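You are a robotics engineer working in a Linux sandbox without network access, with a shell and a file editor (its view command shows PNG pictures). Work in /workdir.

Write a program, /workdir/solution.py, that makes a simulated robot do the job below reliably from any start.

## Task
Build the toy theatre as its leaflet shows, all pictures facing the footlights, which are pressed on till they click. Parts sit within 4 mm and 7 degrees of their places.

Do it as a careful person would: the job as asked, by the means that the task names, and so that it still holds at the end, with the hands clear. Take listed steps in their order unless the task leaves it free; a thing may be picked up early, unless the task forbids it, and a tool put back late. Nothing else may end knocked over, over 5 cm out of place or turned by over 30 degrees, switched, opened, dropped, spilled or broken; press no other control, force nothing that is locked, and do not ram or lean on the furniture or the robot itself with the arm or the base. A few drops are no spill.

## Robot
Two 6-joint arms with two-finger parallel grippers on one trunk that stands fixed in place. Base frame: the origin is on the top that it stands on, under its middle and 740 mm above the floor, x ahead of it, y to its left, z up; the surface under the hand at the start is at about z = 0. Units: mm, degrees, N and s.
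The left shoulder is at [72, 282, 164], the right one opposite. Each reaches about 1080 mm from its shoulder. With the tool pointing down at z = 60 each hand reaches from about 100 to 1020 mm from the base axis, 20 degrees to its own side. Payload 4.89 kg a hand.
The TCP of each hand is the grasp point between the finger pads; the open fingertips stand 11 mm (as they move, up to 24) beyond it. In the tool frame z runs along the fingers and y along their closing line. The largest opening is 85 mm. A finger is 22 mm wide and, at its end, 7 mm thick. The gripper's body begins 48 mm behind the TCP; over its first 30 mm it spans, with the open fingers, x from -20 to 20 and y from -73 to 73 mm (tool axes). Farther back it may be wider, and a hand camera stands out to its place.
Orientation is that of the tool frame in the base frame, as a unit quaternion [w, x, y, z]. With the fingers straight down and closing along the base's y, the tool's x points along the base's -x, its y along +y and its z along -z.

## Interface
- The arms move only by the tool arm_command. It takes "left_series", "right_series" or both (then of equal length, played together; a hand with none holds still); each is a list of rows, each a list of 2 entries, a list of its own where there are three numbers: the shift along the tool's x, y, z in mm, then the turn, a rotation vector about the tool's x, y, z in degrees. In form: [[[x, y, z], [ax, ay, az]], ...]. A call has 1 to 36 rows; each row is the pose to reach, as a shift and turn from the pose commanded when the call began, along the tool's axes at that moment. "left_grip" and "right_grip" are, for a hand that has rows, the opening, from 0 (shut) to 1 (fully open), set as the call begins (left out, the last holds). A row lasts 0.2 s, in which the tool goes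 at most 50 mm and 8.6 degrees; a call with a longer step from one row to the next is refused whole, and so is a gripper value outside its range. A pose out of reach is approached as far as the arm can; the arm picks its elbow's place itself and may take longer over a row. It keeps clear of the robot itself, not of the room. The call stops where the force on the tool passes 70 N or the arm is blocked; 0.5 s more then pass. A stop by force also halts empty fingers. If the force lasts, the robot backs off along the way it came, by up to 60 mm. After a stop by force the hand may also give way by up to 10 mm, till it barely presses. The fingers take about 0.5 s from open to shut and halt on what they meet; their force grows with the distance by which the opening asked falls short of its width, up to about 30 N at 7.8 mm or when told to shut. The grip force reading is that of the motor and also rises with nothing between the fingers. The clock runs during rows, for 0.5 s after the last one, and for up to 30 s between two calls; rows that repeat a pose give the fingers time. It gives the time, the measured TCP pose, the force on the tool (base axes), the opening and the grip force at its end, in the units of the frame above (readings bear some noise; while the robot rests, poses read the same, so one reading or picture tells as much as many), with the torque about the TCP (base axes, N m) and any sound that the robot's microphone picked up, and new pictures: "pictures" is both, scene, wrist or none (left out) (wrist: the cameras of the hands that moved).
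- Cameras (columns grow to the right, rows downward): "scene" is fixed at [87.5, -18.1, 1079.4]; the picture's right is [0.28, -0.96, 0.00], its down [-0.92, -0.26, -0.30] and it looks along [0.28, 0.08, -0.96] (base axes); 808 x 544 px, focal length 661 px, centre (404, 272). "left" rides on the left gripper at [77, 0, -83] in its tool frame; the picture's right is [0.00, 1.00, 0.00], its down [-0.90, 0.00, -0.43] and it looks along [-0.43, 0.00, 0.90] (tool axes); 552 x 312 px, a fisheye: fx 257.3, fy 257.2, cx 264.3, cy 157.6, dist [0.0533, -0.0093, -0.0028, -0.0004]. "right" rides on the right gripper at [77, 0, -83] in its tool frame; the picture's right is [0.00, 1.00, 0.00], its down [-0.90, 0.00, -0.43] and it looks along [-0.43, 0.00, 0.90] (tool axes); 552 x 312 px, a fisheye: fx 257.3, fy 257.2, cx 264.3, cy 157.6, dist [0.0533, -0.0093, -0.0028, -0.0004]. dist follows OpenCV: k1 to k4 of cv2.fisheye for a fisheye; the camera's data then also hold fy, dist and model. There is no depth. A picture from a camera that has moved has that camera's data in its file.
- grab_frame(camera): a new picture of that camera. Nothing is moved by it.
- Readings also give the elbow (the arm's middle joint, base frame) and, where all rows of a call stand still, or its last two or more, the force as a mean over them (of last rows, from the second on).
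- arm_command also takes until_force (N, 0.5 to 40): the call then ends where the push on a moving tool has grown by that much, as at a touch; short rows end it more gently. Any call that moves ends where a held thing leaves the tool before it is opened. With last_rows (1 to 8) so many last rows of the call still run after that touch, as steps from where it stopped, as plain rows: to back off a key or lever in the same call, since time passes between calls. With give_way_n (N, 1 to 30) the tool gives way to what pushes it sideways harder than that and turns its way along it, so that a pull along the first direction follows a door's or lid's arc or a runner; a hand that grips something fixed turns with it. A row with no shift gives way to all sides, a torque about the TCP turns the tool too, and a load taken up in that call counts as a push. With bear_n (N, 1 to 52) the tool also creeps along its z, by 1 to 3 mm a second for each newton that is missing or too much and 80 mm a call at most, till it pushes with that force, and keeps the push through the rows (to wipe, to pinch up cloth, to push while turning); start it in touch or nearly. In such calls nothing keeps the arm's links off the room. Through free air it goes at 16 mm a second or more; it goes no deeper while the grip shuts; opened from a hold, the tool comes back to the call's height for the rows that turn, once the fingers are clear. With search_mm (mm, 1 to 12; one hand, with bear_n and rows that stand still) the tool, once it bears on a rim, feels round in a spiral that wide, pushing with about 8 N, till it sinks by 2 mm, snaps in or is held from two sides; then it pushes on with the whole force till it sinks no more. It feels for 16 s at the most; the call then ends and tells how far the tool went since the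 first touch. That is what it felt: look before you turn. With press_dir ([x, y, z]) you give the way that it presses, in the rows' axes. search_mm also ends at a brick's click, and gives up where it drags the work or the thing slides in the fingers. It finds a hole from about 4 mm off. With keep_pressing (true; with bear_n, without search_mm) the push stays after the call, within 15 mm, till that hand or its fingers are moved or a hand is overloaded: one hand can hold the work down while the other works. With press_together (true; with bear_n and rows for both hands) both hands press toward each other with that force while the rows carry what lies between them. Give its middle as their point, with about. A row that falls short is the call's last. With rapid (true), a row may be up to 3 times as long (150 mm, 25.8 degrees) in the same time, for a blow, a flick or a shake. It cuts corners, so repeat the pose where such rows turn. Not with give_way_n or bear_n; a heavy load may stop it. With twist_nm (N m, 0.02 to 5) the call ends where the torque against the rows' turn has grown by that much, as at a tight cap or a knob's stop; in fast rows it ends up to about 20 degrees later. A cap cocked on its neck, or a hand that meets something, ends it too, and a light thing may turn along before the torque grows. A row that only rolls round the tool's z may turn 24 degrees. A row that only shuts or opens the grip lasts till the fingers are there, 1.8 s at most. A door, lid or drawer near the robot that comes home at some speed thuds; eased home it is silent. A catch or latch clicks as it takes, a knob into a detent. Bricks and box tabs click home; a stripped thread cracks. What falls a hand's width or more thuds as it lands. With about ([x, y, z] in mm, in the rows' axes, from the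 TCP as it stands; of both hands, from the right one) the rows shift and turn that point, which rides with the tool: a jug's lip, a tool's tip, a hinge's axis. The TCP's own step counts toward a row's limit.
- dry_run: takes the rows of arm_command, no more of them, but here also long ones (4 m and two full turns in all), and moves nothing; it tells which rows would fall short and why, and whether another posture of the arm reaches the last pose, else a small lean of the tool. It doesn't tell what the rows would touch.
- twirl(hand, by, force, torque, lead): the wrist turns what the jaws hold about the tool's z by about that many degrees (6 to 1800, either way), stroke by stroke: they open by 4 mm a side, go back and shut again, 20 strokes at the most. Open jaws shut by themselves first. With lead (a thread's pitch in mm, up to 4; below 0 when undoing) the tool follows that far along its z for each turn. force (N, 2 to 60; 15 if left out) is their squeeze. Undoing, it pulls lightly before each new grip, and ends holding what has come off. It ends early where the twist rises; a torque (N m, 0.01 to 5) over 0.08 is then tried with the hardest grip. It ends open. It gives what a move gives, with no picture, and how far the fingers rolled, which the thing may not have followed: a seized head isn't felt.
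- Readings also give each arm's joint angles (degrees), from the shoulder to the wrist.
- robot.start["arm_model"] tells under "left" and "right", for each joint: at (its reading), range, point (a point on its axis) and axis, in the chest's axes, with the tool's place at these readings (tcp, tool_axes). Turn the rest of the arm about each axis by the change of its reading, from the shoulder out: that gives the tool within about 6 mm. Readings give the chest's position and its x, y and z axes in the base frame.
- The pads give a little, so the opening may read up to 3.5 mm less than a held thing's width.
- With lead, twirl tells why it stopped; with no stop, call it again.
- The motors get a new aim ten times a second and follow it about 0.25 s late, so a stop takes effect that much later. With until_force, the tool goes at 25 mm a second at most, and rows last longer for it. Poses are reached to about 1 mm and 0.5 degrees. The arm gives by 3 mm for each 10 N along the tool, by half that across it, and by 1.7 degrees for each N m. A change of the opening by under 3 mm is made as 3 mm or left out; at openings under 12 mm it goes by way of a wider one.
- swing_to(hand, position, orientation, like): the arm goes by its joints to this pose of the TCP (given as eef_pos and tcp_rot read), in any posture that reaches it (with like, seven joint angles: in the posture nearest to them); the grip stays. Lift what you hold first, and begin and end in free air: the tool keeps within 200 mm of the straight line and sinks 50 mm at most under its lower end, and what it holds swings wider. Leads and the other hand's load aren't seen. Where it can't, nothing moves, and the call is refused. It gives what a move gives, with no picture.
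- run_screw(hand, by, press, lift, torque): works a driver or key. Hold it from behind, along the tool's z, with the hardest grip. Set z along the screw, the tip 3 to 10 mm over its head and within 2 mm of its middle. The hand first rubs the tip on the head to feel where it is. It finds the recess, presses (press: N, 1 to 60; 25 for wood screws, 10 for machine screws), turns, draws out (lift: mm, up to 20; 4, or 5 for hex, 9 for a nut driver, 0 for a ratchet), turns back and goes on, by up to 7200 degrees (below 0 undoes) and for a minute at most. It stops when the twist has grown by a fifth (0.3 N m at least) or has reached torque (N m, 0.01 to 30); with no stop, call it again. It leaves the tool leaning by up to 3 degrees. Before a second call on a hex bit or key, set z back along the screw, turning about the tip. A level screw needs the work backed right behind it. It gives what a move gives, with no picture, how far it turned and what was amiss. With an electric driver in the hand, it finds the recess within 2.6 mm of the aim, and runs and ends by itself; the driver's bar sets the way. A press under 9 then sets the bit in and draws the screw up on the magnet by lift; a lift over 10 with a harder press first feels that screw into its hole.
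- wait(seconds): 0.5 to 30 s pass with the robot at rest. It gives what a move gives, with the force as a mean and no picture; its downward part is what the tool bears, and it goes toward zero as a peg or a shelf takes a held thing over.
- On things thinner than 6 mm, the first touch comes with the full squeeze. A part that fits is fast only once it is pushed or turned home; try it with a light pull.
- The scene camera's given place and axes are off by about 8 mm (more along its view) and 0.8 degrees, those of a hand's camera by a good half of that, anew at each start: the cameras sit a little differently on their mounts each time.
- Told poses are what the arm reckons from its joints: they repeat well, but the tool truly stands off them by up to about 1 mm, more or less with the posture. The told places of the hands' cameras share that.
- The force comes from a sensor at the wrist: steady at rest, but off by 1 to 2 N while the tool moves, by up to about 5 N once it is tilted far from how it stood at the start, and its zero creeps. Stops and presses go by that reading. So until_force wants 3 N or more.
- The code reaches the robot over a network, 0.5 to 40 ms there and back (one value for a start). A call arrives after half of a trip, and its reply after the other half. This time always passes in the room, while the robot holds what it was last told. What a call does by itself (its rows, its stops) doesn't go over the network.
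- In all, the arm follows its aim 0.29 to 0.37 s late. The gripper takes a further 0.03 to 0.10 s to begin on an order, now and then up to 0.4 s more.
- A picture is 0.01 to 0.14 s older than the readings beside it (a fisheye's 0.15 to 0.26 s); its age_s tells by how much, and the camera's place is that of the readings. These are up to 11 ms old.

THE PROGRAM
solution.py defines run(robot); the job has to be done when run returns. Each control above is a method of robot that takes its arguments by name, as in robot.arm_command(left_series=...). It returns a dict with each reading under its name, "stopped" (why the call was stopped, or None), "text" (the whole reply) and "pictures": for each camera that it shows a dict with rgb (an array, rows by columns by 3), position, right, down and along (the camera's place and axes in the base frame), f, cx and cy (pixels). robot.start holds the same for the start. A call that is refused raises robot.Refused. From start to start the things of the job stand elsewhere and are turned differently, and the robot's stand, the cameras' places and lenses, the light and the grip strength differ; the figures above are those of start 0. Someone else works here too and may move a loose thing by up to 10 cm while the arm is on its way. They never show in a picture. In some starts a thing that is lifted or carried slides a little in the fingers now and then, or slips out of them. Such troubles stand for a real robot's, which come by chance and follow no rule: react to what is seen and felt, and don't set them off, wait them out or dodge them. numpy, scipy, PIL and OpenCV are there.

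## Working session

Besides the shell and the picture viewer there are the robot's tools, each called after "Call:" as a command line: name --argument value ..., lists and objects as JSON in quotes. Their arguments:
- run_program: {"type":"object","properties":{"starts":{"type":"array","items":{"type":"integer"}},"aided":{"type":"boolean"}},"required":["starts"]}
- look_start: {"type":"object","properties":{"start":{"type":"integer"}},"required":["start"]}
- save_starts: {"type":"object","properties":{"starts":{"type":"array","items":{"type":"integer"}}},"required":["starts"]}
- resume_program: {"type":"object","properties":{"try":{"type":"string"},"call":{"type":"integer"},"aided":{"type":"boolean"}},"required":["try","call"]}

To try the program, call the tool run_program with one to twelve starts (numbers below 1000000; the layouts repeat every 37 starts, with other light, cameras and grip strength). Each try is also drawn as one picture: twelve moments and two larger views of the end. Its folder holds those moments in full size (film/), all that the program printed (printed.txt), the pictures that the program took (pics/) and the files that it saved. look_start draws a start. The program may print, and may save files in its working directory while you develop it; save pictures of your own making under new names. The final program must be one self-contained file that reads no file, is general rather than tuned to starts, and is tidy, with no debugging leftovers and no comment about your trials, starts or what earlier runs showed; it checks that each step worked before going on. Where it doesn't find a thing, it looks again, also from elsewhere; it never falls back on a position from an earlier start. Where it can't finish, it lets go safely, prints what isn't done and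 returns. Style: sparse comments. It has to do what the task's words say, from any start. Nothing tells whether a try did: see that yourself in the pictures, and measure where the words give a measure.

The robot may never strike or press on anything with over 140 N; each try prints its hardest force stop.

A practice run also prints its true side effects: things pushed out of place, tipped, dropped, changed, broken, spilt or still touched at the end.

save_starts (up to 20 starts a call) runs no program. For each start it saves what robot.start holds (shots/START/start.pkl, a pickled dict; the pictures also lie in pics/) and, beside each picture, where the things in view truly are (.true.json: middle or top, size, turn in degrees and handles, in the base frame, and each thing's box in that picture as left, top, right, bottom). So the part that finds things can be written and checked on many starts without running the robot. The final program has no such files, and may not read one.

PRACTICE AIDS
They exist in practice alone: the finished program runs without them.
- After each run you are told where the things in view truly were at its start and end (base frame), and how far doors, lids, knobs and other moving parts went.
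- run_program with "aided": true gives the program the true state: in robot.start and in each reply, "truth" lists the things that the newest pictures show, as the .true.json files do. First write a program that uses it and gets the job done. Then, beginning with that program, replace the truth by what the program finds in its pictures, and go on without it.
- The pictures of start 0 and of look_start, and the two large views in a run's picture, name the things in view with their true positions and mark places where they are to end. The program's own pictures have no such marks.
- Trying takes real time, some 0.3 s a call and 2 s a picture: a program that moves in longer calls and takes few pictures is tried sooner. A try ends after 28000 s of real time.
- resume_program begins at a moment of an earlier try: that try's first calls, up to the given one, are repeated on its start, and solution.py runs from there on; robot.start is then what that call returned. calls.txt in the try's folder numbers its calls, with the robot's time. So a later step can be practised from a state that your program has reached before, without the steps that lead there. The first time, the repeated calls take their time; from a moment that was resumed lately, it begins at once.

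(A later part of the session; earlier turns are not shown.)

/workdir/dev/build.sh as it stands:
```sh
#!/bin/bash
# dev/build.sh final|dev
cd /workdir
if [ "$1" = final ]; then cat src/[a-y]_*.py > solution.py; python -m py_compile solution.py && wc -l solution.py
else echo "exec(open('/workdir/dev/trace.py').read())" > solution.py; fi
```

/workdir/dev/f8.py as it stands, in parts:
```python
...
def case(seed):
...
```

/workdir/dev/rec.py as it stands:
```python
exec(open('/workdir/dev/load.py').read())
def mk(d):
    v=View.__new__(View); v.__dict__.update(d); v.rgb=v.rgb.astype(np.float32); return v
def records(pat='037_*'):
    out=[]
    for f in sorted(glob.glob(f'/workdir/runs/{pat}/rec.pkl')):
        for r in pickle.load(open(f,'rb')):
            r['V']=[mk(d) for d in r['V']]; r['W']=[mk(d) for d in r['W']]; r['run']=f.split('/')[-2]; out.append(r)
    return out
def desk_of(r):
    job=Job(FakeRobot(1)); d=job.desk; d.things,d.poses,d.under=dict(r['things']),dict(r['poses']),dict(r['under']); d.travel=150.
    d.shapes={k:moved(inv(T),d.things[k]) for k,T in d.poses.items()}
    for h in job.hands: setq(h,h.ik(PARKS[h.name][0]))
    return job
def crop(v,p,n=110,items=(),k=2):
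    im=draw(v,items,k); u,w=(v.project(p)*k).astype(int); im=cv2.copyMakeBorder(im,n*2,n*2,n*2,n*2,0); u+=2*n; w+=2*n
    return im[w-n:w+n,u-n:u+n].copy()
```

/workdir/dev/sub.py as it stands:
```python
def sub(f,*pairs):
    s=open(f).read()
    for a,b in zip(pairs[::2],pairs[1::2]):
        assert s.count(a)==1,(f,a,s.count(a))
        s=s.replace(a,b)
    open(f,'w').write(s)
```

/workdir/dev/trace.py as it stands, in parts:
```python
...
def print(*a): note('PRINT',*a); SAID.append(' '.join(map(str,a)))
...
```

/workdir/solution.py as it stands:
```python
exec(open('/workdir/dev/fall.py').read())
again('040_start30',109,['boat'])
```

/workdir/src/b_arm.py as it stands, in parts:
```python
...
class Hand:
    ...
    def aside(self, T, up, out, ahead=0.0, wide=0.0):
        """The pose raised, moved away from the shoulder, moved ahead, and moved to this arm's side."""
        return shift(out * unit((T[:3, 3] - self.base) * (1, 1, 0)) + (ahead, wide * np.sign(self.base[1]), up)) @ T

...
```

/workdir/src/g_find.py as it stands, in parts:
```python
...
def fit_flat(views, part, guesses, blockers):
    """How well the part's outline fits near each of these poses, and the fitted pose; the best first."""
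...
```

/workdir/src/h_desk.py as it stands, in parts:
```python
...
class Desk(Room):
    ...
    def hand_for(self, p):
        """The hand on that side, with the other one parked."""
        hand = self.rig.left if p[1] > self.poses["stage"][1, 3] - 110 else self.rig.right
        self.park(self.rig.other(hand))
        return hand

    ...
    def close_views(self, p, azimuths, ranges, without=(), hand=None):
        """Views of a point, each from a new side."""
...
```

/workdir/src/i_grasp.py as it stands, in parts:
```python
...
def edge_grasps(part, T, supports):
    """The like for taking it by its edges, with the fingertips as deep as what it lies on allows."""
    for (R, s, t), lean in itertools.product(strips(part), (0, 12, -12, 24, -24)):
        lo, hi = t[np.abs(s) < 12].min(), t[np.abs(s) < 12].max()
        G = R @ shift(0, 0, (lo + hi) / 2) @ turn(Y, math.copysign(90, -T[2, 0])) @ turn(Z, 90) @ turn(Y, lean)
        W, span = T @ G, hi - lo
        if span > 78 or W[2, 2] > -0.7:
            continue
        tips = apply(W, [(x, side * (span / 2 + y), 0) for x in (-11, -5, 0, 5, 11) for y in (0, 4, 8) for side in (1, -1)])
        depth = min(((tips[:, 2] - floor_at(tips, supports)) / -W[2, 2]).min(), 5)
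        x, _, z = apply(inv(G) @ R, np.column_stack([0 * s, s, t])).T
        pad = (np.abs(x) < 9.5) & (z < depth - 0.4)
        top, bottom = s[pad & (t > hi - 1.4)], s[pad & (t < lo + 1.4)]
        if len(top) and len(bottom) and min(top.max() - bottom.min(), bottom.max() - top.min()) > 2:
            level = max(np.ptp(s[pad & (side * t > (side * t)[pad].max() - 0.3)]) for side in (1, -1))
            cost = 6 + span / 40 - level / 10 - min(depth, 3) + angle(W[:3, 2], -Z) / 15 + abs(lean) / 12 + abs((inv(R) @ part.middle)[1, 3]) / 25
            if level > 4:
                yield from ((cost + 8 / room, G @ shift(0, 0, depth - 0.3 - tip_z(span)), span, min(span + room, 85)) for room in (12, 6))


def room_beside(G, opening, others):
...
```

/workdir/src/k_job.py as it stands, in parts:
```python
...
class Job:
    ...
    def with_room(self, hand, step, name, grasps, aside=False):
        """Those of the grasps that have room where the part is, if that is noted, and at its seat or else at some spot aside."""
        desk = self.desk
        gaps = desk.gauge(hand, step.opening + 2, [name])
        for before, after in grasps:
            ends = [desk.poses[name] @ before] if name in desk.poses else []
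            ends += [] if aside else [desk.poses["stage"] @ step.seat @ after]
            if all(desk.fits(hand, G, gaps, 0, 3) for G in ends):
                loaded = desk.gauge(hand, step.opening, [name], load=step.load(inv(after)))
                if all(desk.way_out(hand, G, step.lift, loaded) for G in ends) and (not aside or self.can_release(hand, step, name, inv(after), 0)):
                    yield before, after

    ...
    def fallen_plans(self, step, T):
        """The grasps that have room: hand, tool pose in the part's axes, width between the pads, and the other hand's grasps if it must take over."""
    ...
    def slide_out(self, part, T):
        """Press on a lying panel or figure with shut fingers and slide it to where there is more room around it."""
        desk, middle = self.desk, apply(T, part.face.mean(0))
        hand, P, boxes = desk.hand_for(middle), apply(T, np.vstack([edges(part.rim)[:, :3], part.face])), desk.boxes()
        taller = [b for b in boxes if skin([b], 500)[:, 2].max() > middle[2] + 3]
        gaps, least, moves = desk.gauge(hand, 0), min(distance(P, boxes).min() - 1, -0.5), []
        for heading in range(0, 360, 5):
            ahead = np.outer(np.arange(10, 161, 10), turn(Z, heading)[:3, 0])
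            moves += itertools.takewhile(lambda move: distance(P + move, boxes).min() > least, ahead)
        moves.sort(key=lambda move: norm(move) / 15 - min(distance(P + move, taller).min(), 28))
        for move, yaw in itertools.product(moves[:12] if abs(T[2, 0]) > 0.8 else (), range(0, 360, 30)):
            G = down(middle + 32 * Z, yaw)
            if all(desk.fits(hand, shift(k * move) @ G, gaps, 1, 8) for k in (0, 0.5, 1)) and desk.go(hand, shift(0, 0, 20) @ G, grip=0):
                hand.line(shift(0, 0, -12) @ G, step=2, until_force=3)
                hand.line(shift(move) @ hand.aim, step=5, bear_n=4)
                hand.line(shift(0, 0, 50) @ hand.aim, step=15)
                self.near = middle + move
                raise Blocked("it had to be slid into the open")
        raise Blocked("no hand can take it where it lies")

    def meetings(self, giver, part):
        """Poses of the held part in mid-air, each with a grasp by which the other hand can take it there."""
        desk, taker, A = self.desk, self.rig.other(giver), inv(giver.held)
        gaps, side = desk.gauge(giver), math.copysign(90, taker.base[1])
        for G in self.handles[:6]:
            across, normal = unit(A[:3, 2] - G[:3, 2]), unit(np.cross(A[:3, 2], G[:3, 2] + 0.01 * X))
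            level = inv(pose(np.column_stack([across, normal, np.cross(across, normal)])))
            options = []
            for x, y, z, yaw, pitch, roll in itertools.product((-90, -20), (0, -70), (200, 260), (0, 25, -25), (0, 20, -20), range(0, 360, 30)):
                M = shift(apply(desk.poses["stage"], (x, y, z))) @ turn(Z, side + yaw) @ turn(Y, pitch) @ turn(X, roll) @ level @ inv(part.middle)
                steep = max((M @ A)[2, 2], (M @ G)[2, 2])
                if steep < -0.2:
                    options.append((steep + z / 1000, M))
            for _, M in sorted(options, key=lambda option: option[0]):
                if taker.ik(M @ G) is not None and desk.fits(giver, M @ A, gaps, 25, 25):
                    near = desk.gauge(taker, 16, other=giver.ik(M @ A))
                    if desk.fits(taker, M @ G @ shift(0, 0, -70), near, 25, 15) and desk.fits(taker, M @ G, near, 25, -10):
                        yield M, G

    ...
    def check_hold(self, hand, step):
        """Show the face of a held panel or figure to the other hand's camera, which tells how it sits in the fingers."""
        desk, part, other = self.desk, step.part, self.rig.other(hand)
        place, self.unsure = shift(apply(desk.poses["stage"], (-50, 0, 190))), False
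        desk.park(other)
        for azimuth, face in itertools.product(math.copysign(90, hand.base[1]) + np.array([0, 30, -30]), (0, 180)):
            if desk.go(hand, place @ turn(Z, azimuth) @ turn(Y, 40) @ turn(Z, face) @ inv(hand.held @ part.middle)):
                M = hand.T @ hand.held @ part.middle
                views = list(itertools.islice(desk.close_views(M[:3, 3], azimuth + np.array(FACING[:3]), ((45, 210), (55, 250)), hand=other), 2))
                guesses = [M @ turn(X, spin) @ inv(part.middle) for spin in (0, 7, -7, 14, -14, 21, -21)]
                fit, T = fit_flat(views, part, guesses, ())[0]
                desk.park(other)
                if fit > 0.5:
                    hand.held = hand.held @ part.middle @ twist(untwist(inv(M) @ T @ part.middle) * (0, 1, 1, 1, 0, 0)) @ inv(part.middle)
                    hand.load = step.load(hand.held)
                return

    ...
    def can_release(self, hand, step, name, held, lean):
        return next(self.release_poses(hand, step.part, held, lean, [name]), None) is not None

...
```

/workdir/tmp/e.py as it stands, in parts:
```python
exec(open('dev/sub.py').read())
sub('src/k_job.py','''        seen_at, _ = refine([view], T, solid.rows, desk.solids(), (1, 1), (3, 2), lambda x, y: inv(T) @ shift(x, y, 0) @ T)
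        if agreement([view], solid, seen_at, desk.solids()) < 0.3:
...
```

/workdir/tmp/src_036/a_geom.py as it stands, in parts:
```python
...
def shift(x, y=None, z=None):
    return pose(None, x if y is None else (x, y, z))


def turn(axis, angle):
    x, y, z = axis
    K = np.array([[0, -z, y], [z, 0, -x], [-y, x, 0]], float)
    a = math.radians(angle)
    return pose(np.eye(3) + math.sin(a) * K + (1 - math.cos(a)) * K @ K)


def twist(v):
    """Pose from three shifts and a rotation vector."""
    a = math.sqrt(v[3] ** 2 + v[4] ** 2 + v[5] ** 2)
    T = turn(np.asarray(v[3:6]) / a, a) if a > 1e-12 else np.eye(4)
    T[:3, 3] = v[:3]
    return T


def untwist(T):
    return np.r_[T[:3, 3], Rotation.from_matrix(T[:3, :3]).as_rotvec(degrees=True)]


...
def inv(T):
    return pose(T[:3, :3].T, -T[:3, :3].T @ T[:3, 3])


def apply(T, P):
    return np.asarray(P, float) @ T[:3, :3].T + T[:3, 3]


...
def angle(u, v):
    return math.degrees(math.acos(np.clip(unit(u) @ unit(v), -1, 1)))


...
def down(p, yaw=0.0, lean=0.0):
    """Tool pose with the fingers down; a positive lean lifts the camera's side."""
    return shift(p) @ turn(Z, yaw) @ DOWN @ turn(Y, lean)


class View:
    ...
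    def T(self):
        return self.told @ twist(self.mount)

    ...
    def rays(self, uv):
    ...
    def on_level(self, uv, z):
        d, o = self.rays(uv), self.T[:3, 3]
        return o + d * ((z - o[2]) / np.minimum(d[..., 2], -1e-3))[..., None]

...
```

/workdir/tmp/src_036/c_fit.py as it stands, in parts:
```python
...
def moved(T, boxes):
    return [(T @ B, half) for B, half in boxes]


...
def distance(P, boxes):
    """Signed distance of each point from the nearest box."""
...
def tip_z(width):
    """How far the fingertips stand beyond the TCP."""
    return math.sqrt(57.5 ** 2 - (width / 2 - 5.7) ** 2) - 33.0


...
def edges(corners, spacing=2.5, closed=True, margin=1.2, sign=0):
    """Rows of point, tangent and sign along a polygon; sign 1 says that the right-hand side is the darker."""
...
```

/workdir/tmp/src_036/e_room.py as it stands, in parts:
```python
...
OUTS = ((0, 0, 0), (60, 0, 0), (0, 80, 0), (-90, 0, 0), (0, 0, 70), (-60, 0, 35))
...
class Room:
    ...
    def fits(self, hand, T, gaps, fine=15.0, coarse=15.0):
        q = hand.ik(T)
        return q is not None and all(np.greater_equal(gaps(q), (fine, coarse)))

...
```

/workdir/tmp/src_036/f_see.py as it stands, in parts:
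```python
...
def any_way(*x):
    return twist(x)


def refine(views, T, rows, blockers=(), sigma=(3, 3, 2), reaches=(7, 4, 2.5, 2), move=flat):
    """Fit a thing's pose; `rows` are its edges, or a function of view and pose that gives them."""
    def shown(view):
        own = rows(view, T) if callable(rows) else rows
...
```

```bash
cd /workdir; python - <<'E'
exec(open('/workdir/dev/sub.py').read())
sub('src/k_job.py','''        """Press on a lying panel or figure with shut fingers and slide it to where there is more room around it."""
        desk, middle = self.desk, apply(T, part.face.mean(0))
        hand, P, boxes = desk.hand_for(middle), apply(T, np.vstack([edges(part.rim)[:, :3], part.face])), desk.boxes()
''','''        """Press shut fingers on a lying panel or figure, on its raised end if it has one, and slide it to where it has more room."""
        desk, face = self.desk, apply(T, part.face)
        middle = face[face[:, 2] > np.percentile(face[:, 2], 75) - 1].mean(0)
        hand, P, boxes = desk.hand_for(middle), np.vstack([apply(T, edges(part.rim)[:, :3]), face]), desk.boxes()
''','''            moves += itertools.takewhile(lambda move: distance(P + move, boxes).min() > least, ahead)
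''','''            moves += list(itertools.takewhile(lambda move: distance(P + move, boxes).min() > least, ahead))[3:]
''')
sub('src/i_grasp.py','''            cost = 6 + span / 40 - level / 10 - min(depth, 3) + angle(W[:3, 2], -Z) / 15 + abs(lean) / 12 + abs((inv(R) @ part.middle)[1, 3]) / 25
            if level > 4:
                yield from ((cost + 8 / room, G @ shift(0, 0, depth - 0.3 - tip_z(span)), span, min(span + room, 85)) for room in (12, 6))
''','''            cost = 6 + span / 40 - level / 10 - min(depth, 3) + angle(W[:3, 2], -Z) / 15 + abs(lean) / 12
            cost += abs((inv(R) @ part.middle)[1, 3]) / 25 + min(np.ptp(t[np.abs(s) < 15]) - span, 6) / 8
            for room in (12, 6) if level > 4 else ():
                yield cost + 8 / room, G @ shift(0, 0, depth - 0.3 - tip_z(span)), span, min(span + room, 85)
''')
E
awk 'length>140{print FILENAME":"FNR": "length}' src/*.py; grep -n "on_level\|rim_grasps\|find_flat" src/*.py; cat src/[a-y]_*.py > tmp/all.py; python -m pyflakes tmp/all.py 2>&1 | head; python - <<'E'
import ast,re
s=open('/workdir/tmp/all.py').read()
t=ast.parse(s)
names=[n.name for n in ast.walk(t) if isinstance(n,(ast.FunctionDef,ast.ClassDef))]+[x.id for n in t.body if isinstance(n,ast.Assign) for tt in n.targets for x in ast.walk(tt) if isinstance(x,ast.Name)]
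print([n for n in set(names) if len(re.findall(r'\b'+n+r'\b',s))<2])
E
```

```text
src/e_room.py:97: 142
src/e_room.py:128: 142
src/g_find.py:253: 142
src/g_find.py:324: 142
src/i_grasp.py:110: 142
src/k_job.py:158: 148
src/k_job.py:194: 150
src/k_job.py:283: 144
src/k_job.py:284: 146
src/k_job.py:326: 145
src/a_geom.py:130:    def on_level(self, uv, z):
python3.13: No module named pyflakes
['run', 'on_level']
```

```bash
cd /workdir; sed -n 125,140p src/a_geom.py; for x in e_room.py:97 e_room.py:128 g_find.py:253 g_find.py:324 i_grasp.py:110 k_job.py:158 k_job.py:194 k_job.py:283 k_job.py:284 k_job.py:326; do sed -n ${x#*:}p src/${x%:*}; done; grep -n "on_level" dev/*.py | cut -c1-80; sed -n '/^def red_bar/,/^def /p' src/g_find.py
```

```text
            grid = np.linspace(0, 1.5, 600)
            th = np.interp(r, self.bend(grid), grid)
        d = np.concatenate([m * (np.sin(th) / r)[..., None], np.cos(th)[..., None]], -1)
        return d @ self.T[:3, :3].T

    def on_level(self, uv, z):
        d, o = self.rays(uv), self.T[:3, 3]
        return o + d * ((z - o[2]) / np.minimum(d[..., 2], -1e-3))[..., None]

    def sample(self, uv, image=None):
        uv = np.asarray(uv, np.float32)
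        grid = uv if uv.ndim == 3 else uv.reshape(1, -1, 2)
        image = self.rgb if image is None else image
        out = cv2.remap(image, np.ascontiguousarray(grid), None, cv2.INTER_LINEAR, borderMode=cv2.BORDER_REPLICATE)
        return out.reshape(uv.shape[:-1] + image.shape[2:])

        return any(all(self.fits(hand, hand.aside(T, lift + 100 * k, *np.multiply(out, k)), gaps, 0, 2) for k in (0, 0.5, 1)) for out in OUTS)
        vias = (lambda T: T, lambda T: hand.aside(T, 60, 120), lambda T: down((380, 230 * side, 300)), lambda T: down((430, 400 * side, 300)))
        T, _ = refine(views, T, PILLAR.rows, blockers, (4, 4, 5, 4, 4, 15), reaches, lambda *x: PILLAR_MIDDLE @ twist(x) @ inv(PILLAR_MIDDLE))
            T, _ = refine(views, T, part.contour, blockers, (3, 3, 3, 5, 5, 5), reaches, lambda *x: part.middle @ twist(x) @ inv(part.middle))
                yield from ((slant / 12 + abs((inv(R) @ part.middle)[1, 3]) / 25, R @ down((0, 0, top + 8), yaw), 3, 17) for yaw in (90, -90))
                if all(desk.way_out(hand, G, step.lift, loaded) for G in ends) and (not aside or self.can_release(hand, step, name, inv(after), 0)):
        """The grasps that have room: hand, tool pose in the part's axes, width between the pads, and the other hand's grasps if it must take over."""
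            for x, y, z, yaw, pitch, roll in itertools.product((-90, -20), (0, -70), (200, 260), (0, 25, -25), (0, 20, -20), range(0, 360, 30)):
                M = shift(apply(desk.poses["stage"], (x, y, z))) @ turn(Z, side + yaw) @ turn(Y, pitch) @ turn(X, roll) @ level @ inv(part.middle)
                views = list(itertools.islice(desk.close_views(M[:3, 3], azimuth + np.array(FACING[:3]), ((45, 210), (55, 250)), hand=other), 2))
dev/m2.py:22:        C=v.T@twist(y); c0=v.on_level(v.project(S[:3,3]+18*Z,C),S[2
dev/m2.py:25:        v.told=C@inv(twist(mount)); Q=apply(inv(S),v.on_level(uv,S[
def red_bar(views, near, blockers, known):
    """A pillar's rough pose, either way up, along the best bar of red near a point that is no known thing; or None."""
    steps = np.arange(-140, 141, 4.0)
    P = np.stack(np.meshgrid(near[0] + steps, near[1] + steps, np.arange(4, 160, 4.0)), -1).reshape(len(steps), -1, 3)
    red = np.array([SHADES["red"](*view.colours(P)) for view in views])
    P, red = P[red.sum(0) > 1], red[:, red.sum(0) > 1]
    shown = np.array([seen(view, P, blockers) for view in views])
    P = P[((shown & red).sum(0) > 1) & (red >= shown).all(0) & (distance(P, known) > 2)]
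    if len(P) < 120:
        return None
    few = P[::len(P) // 400 + 1]
    D, best = few[:, None] - few, (-np.inf,)
    squares = (D * D).sum(2)
    for k in range(300):
        axis = (turn(Z, 137.5 * k) @ turn(Y, math.degrees(math.acos(k / 299))))[:3, 2]
        along = np.abs(D @ axis)
        close = squares - along ** 2 < 10 ** 2
        count = (close & (along < 54)).sum(1) - (close & (along > 62) & (along < 90)).sum(1)
        best = max(best, (count.max(), few[count.argmax()], axis), key=lambda option: option[0])
    _, middle, axis = best
    for _ in range(3):
        Q = P[(np.linalg.norm(np.cross(P - middle, axis), axis=1) < 13) & (np.abs((P - middle) @ axis) < 62)]
        axis = np.linalg.eigh(np.cov(Q.T))[1][:, -1]
        middle = Q.mean(0) + axis * np.percentile((Q - Q.mean(0)) @ axis, (2, 98)).mean()
    return shift(middle) @ turn(Z, math.degrees(math.atan2(axis[1], axis[0]))) @ turn(Y, angle(axis, Z)) @ inv(PILLAR_MIDDLE)


def fit_pillar(views, guess, blockers):
```

```bash
cd /workdir; python - <<'E'
exec(open('/workdir/dev/sub.py').read())
sub('src/a_geom.py','''    def on_level(self, uv, z):
        d, o = self.rays(uv), self.T[:3, 3]
        return o + d * ((z - o[2]) / np.minimum(d[..., 2], -1e-3))[..., None]

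''','')
sub('src/f_see.py','''    return twist(x)
''','''    return twist(x)


def about(middle):
    return lambda *x: middle @ twist(x) @ inv(middle)
''')
sub('src/g_find.py','lambda *x: PILLAR_MIDDLE @ twist(x) @ inv(PILLAR_MIDDLE))','about(PILLAR_MIDDLE))','lambda *x: part.middle @ twist(x) @ inv(part.middle))','about(part.middle))')
sub('src/e_room.py','''        return any(all(self.fits(hand, hand.aside(T, lift + 100 * k, *np.multiply(out, k)), gaps, 0, 2) for k in (0, 0.5, 1)) for out in OUTS)
''','''        return any(all(self.fits(hand, hand.aside(T, lift + 100 * k, *np.multiply(out, k)), gaps, 0, 2) for k in (0, 0.5, 1))
                   for out in OUTS)
''','''lambda T: hand.aside(T, 60, 120), lambda T: down((380''','''lambda T: hand.aside(T, 60, 120),
                lambda T: down((380''')
sub('src/i_grasp.py','''                yield from ((slant / 12 + abs((inv(R) @ part.middle)[1, 3]) / 25, R @ down((0, 0, top + 8), yaw), 3, 17) for yaw in (90, -90))
''','''                cost = slant / 12 + abs((inv(R) @ part.middle)[1, 3]) / 25
                yield from ((cost, R @ down((0, 0, top + 8), yaw), 3, 17) for yaw in (90, -90))
''')
sub('src/k_job.py','''for G in ends) and (not aside or self.can_release(hand, step, name, inv(after), 0)):
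''','''for G in ends):
                    if not aside or self.can_release(hand, step, name, inv(after), 0):
    ''','''        """The grasps that have room: hand, tool pose in the part's axes, width between the pads, and the other hand's grasps if it must take over."""
''','''        """The grasps that have room: hand, tool pose in the part's axes, span, opening, and those for the other hand to take over."""
''','''            for x, y, z, yaw, pitch, roll in itertools.product((-90, -20), (0, -70), (200, 260), (0, 25, -25), (0, 20, -20), range(0, 360, 30)):
                M = shift(apply(desk.poses["stage"], (x, y, z))) @ turn(Z, side + yaw) @ turn(Y, pitch) @ turn(X, roll) @ level @ inv(part.middle)
''','''            for p, yaw, pitch, roll in itertools.product(places, (0, 25, -25), (0, 20, -20), range(0, 360, 30)):
                M = shift(p) @ turn(Z, side + yaw) @ turn(Y, pitch) @ turn(X, roll) @ level @ inv(part.middle)
''','options.append((steep + z / 1000, M))','options.append((steep + p[2] / 1000, M))','''        for G in self.handles[:6]:
''','''        places = apply(desk.poses["stage"], list(itertools.product((-90, -20), (0, -70), (200, 260))))
        for G in self.handles[:6]:
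''','''                views = list(itertools.islice(desk.close_views(M[:3, 3], azimuth + np.array(FACING[:3]), ((45, 210), (55, 250)), hand=other), 2))
''','''                views = desk.close_views(M[:3, 3], azimuth + np.array([0, 45, -45]), ((45, 210), (55, 250)), hand=other)
''','fit_flat(views, part, guesses, ())[0]','fit_flat(list(itertools.islice(views, 2)), part, guesses, ())[0]',
'''                    hand.held = hand.held @ part.middle @ twist(untwist(inv(M) @ T @ part.middle) * (0, 1, 1, 1, 0, 0)) @ inv(part.middle)
''','''                    hand.held = hand.held @ about(part.middle)(*untwist(inv(M) @ T @ part.middle) * (0, 1, 1, 1, 0, 0))
''')
E
sed -n 150,162p src/k_job.py; grep -n "def rays" src/*.py; grep -c "rays(" src/*.py; grep -n "\babout\b *=" src/*.py; awk 'length>140{print FILENAME":"FNR": "length}' src/*.py; cat dev/f9.py | head -50
```

```text
        """Those of the grasps that have room where the part is, if that is noted, and at its seat or else at some spot aside."""
        desk = self.desk
        gaps = desk.gauge(hand, step.opening + 2, [name])
        for before, after in grasps:
            ends = [desk.poses[name] @ before] if name in desk.poses else []
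            ends += [] if aside else [desk.poses["stage"] @ step.seat @ after]
            if all(desk.fits(hand, G, gaps, 0, 3) for G in ends):
                loaded = desk.gauge(hand, step.opening, [name], load=step.load(inv(after)))
                if all(desk.way_out(hand, G, step.lift, loaded) for G in ends):
                    if not aside or self.can_release(hand, step, name, inv(after), 0):
                        yield before, after

    def fetch_standing(self, step):
src/a_geom.py:119:    def rays(self, uv):
src/a_geom.py:1
src/b_arm.py:0
src/c_fit.py:0
src/d_kit.py:0
src/e_room.py:0
src/f_see.py:0
src/g_find.py:1
src/h_desk.py:0
src/i_grasp.py:0
src/k_job.py:0
__name__='x'; exec(open('/workdir/dev/f8.py').read())
for seed in map(int,sys.argv[1:]):
    job,step,T=case(seed); d=job.desk; part=step.part; d.go=lambda *a,**k:True
    for h in job.hands: h.line=lambda *a,**k:None
    out=[]
    for k in range(2):
        m=apply(T,part.face.mean(0)); t0=time.time()
        try: job.slide_out(part,T)
        except Blocked as e:
            if 'slid' not in str(e): out.append('no slide'); break
        mv=job.near-m; T=rest(part,shift(mv)@turn(Z,0)@pose(pose(np.column_stack([np.sign(T[2,0])*Z,unit(T[:3,1]*(1,1,0)),np.cross(np.sign(T[2,0])*Z,unit(T[:3,1]*(1,1,0)))]))[:3,:3],m)@shift(-part.face.mean(0)),d)
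        t1=time.time(); plan=next(job.fallen_plans(step,T),None); out.append((mv.round().tolist(),f'{t1-t0:.0f}s',bool(plan)))
        if plan: break
    print(seed,step.name,out,flush=True)
```

```bash
cd /workdir; cat > dev/g2.py <<'E'
__name__='x'; exec(open('/workdir/dev/f8.py').read())
for seed in range(6):
    job,step,T=case(seed); d=job.desk; part=step.part; t0=time.time()
    plan=next(job.fallen_plans(step,T),None); m=None
    if plan and plan[4]:
        hand,G,span,op,job.handles=plan; hand.held=inv(G); hand.load=moved(hand.held,part.boxes); m=next(job.meetings(hand,part),None) is not None; hand.load=[]
    d.go=lambda *a,**k:True
    for h in job.hands: h.line=lambda *a,**k:None
    try: job.slide_out(part,T)
    except Blocked as e: s=(str(e),(job.near-apply(T,part.face.mean(0))).round())
    print(seed,step.name,bool(plan),m,s,round(time.time()-t0),flush=True)
E
timeout 200 python dev/g2.py; dev/build.sh final; grep -c "" solution.py; grep -n "^ *#" solution.py
```

```text
0 hills True True ('it had to be slid into the open', array([  7., -39.,  -0.])) 9
2292 solution.py
2292
12:# ---------------------------------------------------------------- geometry
13:# Poses are 4x4 matrices, lengths mm, angles degrees.
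144:# ---------------------------------------------------------------- arms
345:# ---------------------------------------------------------------- boxes and edges
481:# ---------------------------------------------------------------- the kit
482:# Each thing's own axes: x to the back, y to the left, z up; pictures face -x. A part's origin is under its foot.
594:# ---------------------------------------------------------------- keeping clear
783:# ---------------------------------------------------------------- measuring
835:# ---------------------------------------------------------------- finding things on the desk
1173:# ---------------------------------------------------------------- the desk
1654:# ---------------------------------------------------------------- grasps
1794:# ---------------------------------------------------------------- the job
2036:            # The fingertips feel for what it lies on. They advance as they shut, and are to keep touching that.
2226:                # A touch on the rim tells how far the part has slid; a firm one also sets it straight in the fingers.
Traceback (most recent call last):
  File "/workdir/dev/g2.py", line 9, in <module>
    try: job.slide_out(part,T)
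         ~~~~~~~~~~~~~^^^^^^^^
  File "/workdir/src/k_job.py", line 274, in slide_out
    raise Blocked("no hand can take it where it lies")
x.Blocked: no hand can take it where it lies

During handling of the above exception, another exception occurred:

Traceback (most recent call last):
  File "/workdir/dev/g2.py", line 10, in <module>
    except Blocked as e: s=(str(e),(job.near-apply(T,part.face.mean(0))).round())
                                    ~~~~~~~~^~~~~~~~~~~~~~~~~~~~~~~~~~~
TypeError: unsupported operand type(s) for -: 'NoneType' and 'float'
```

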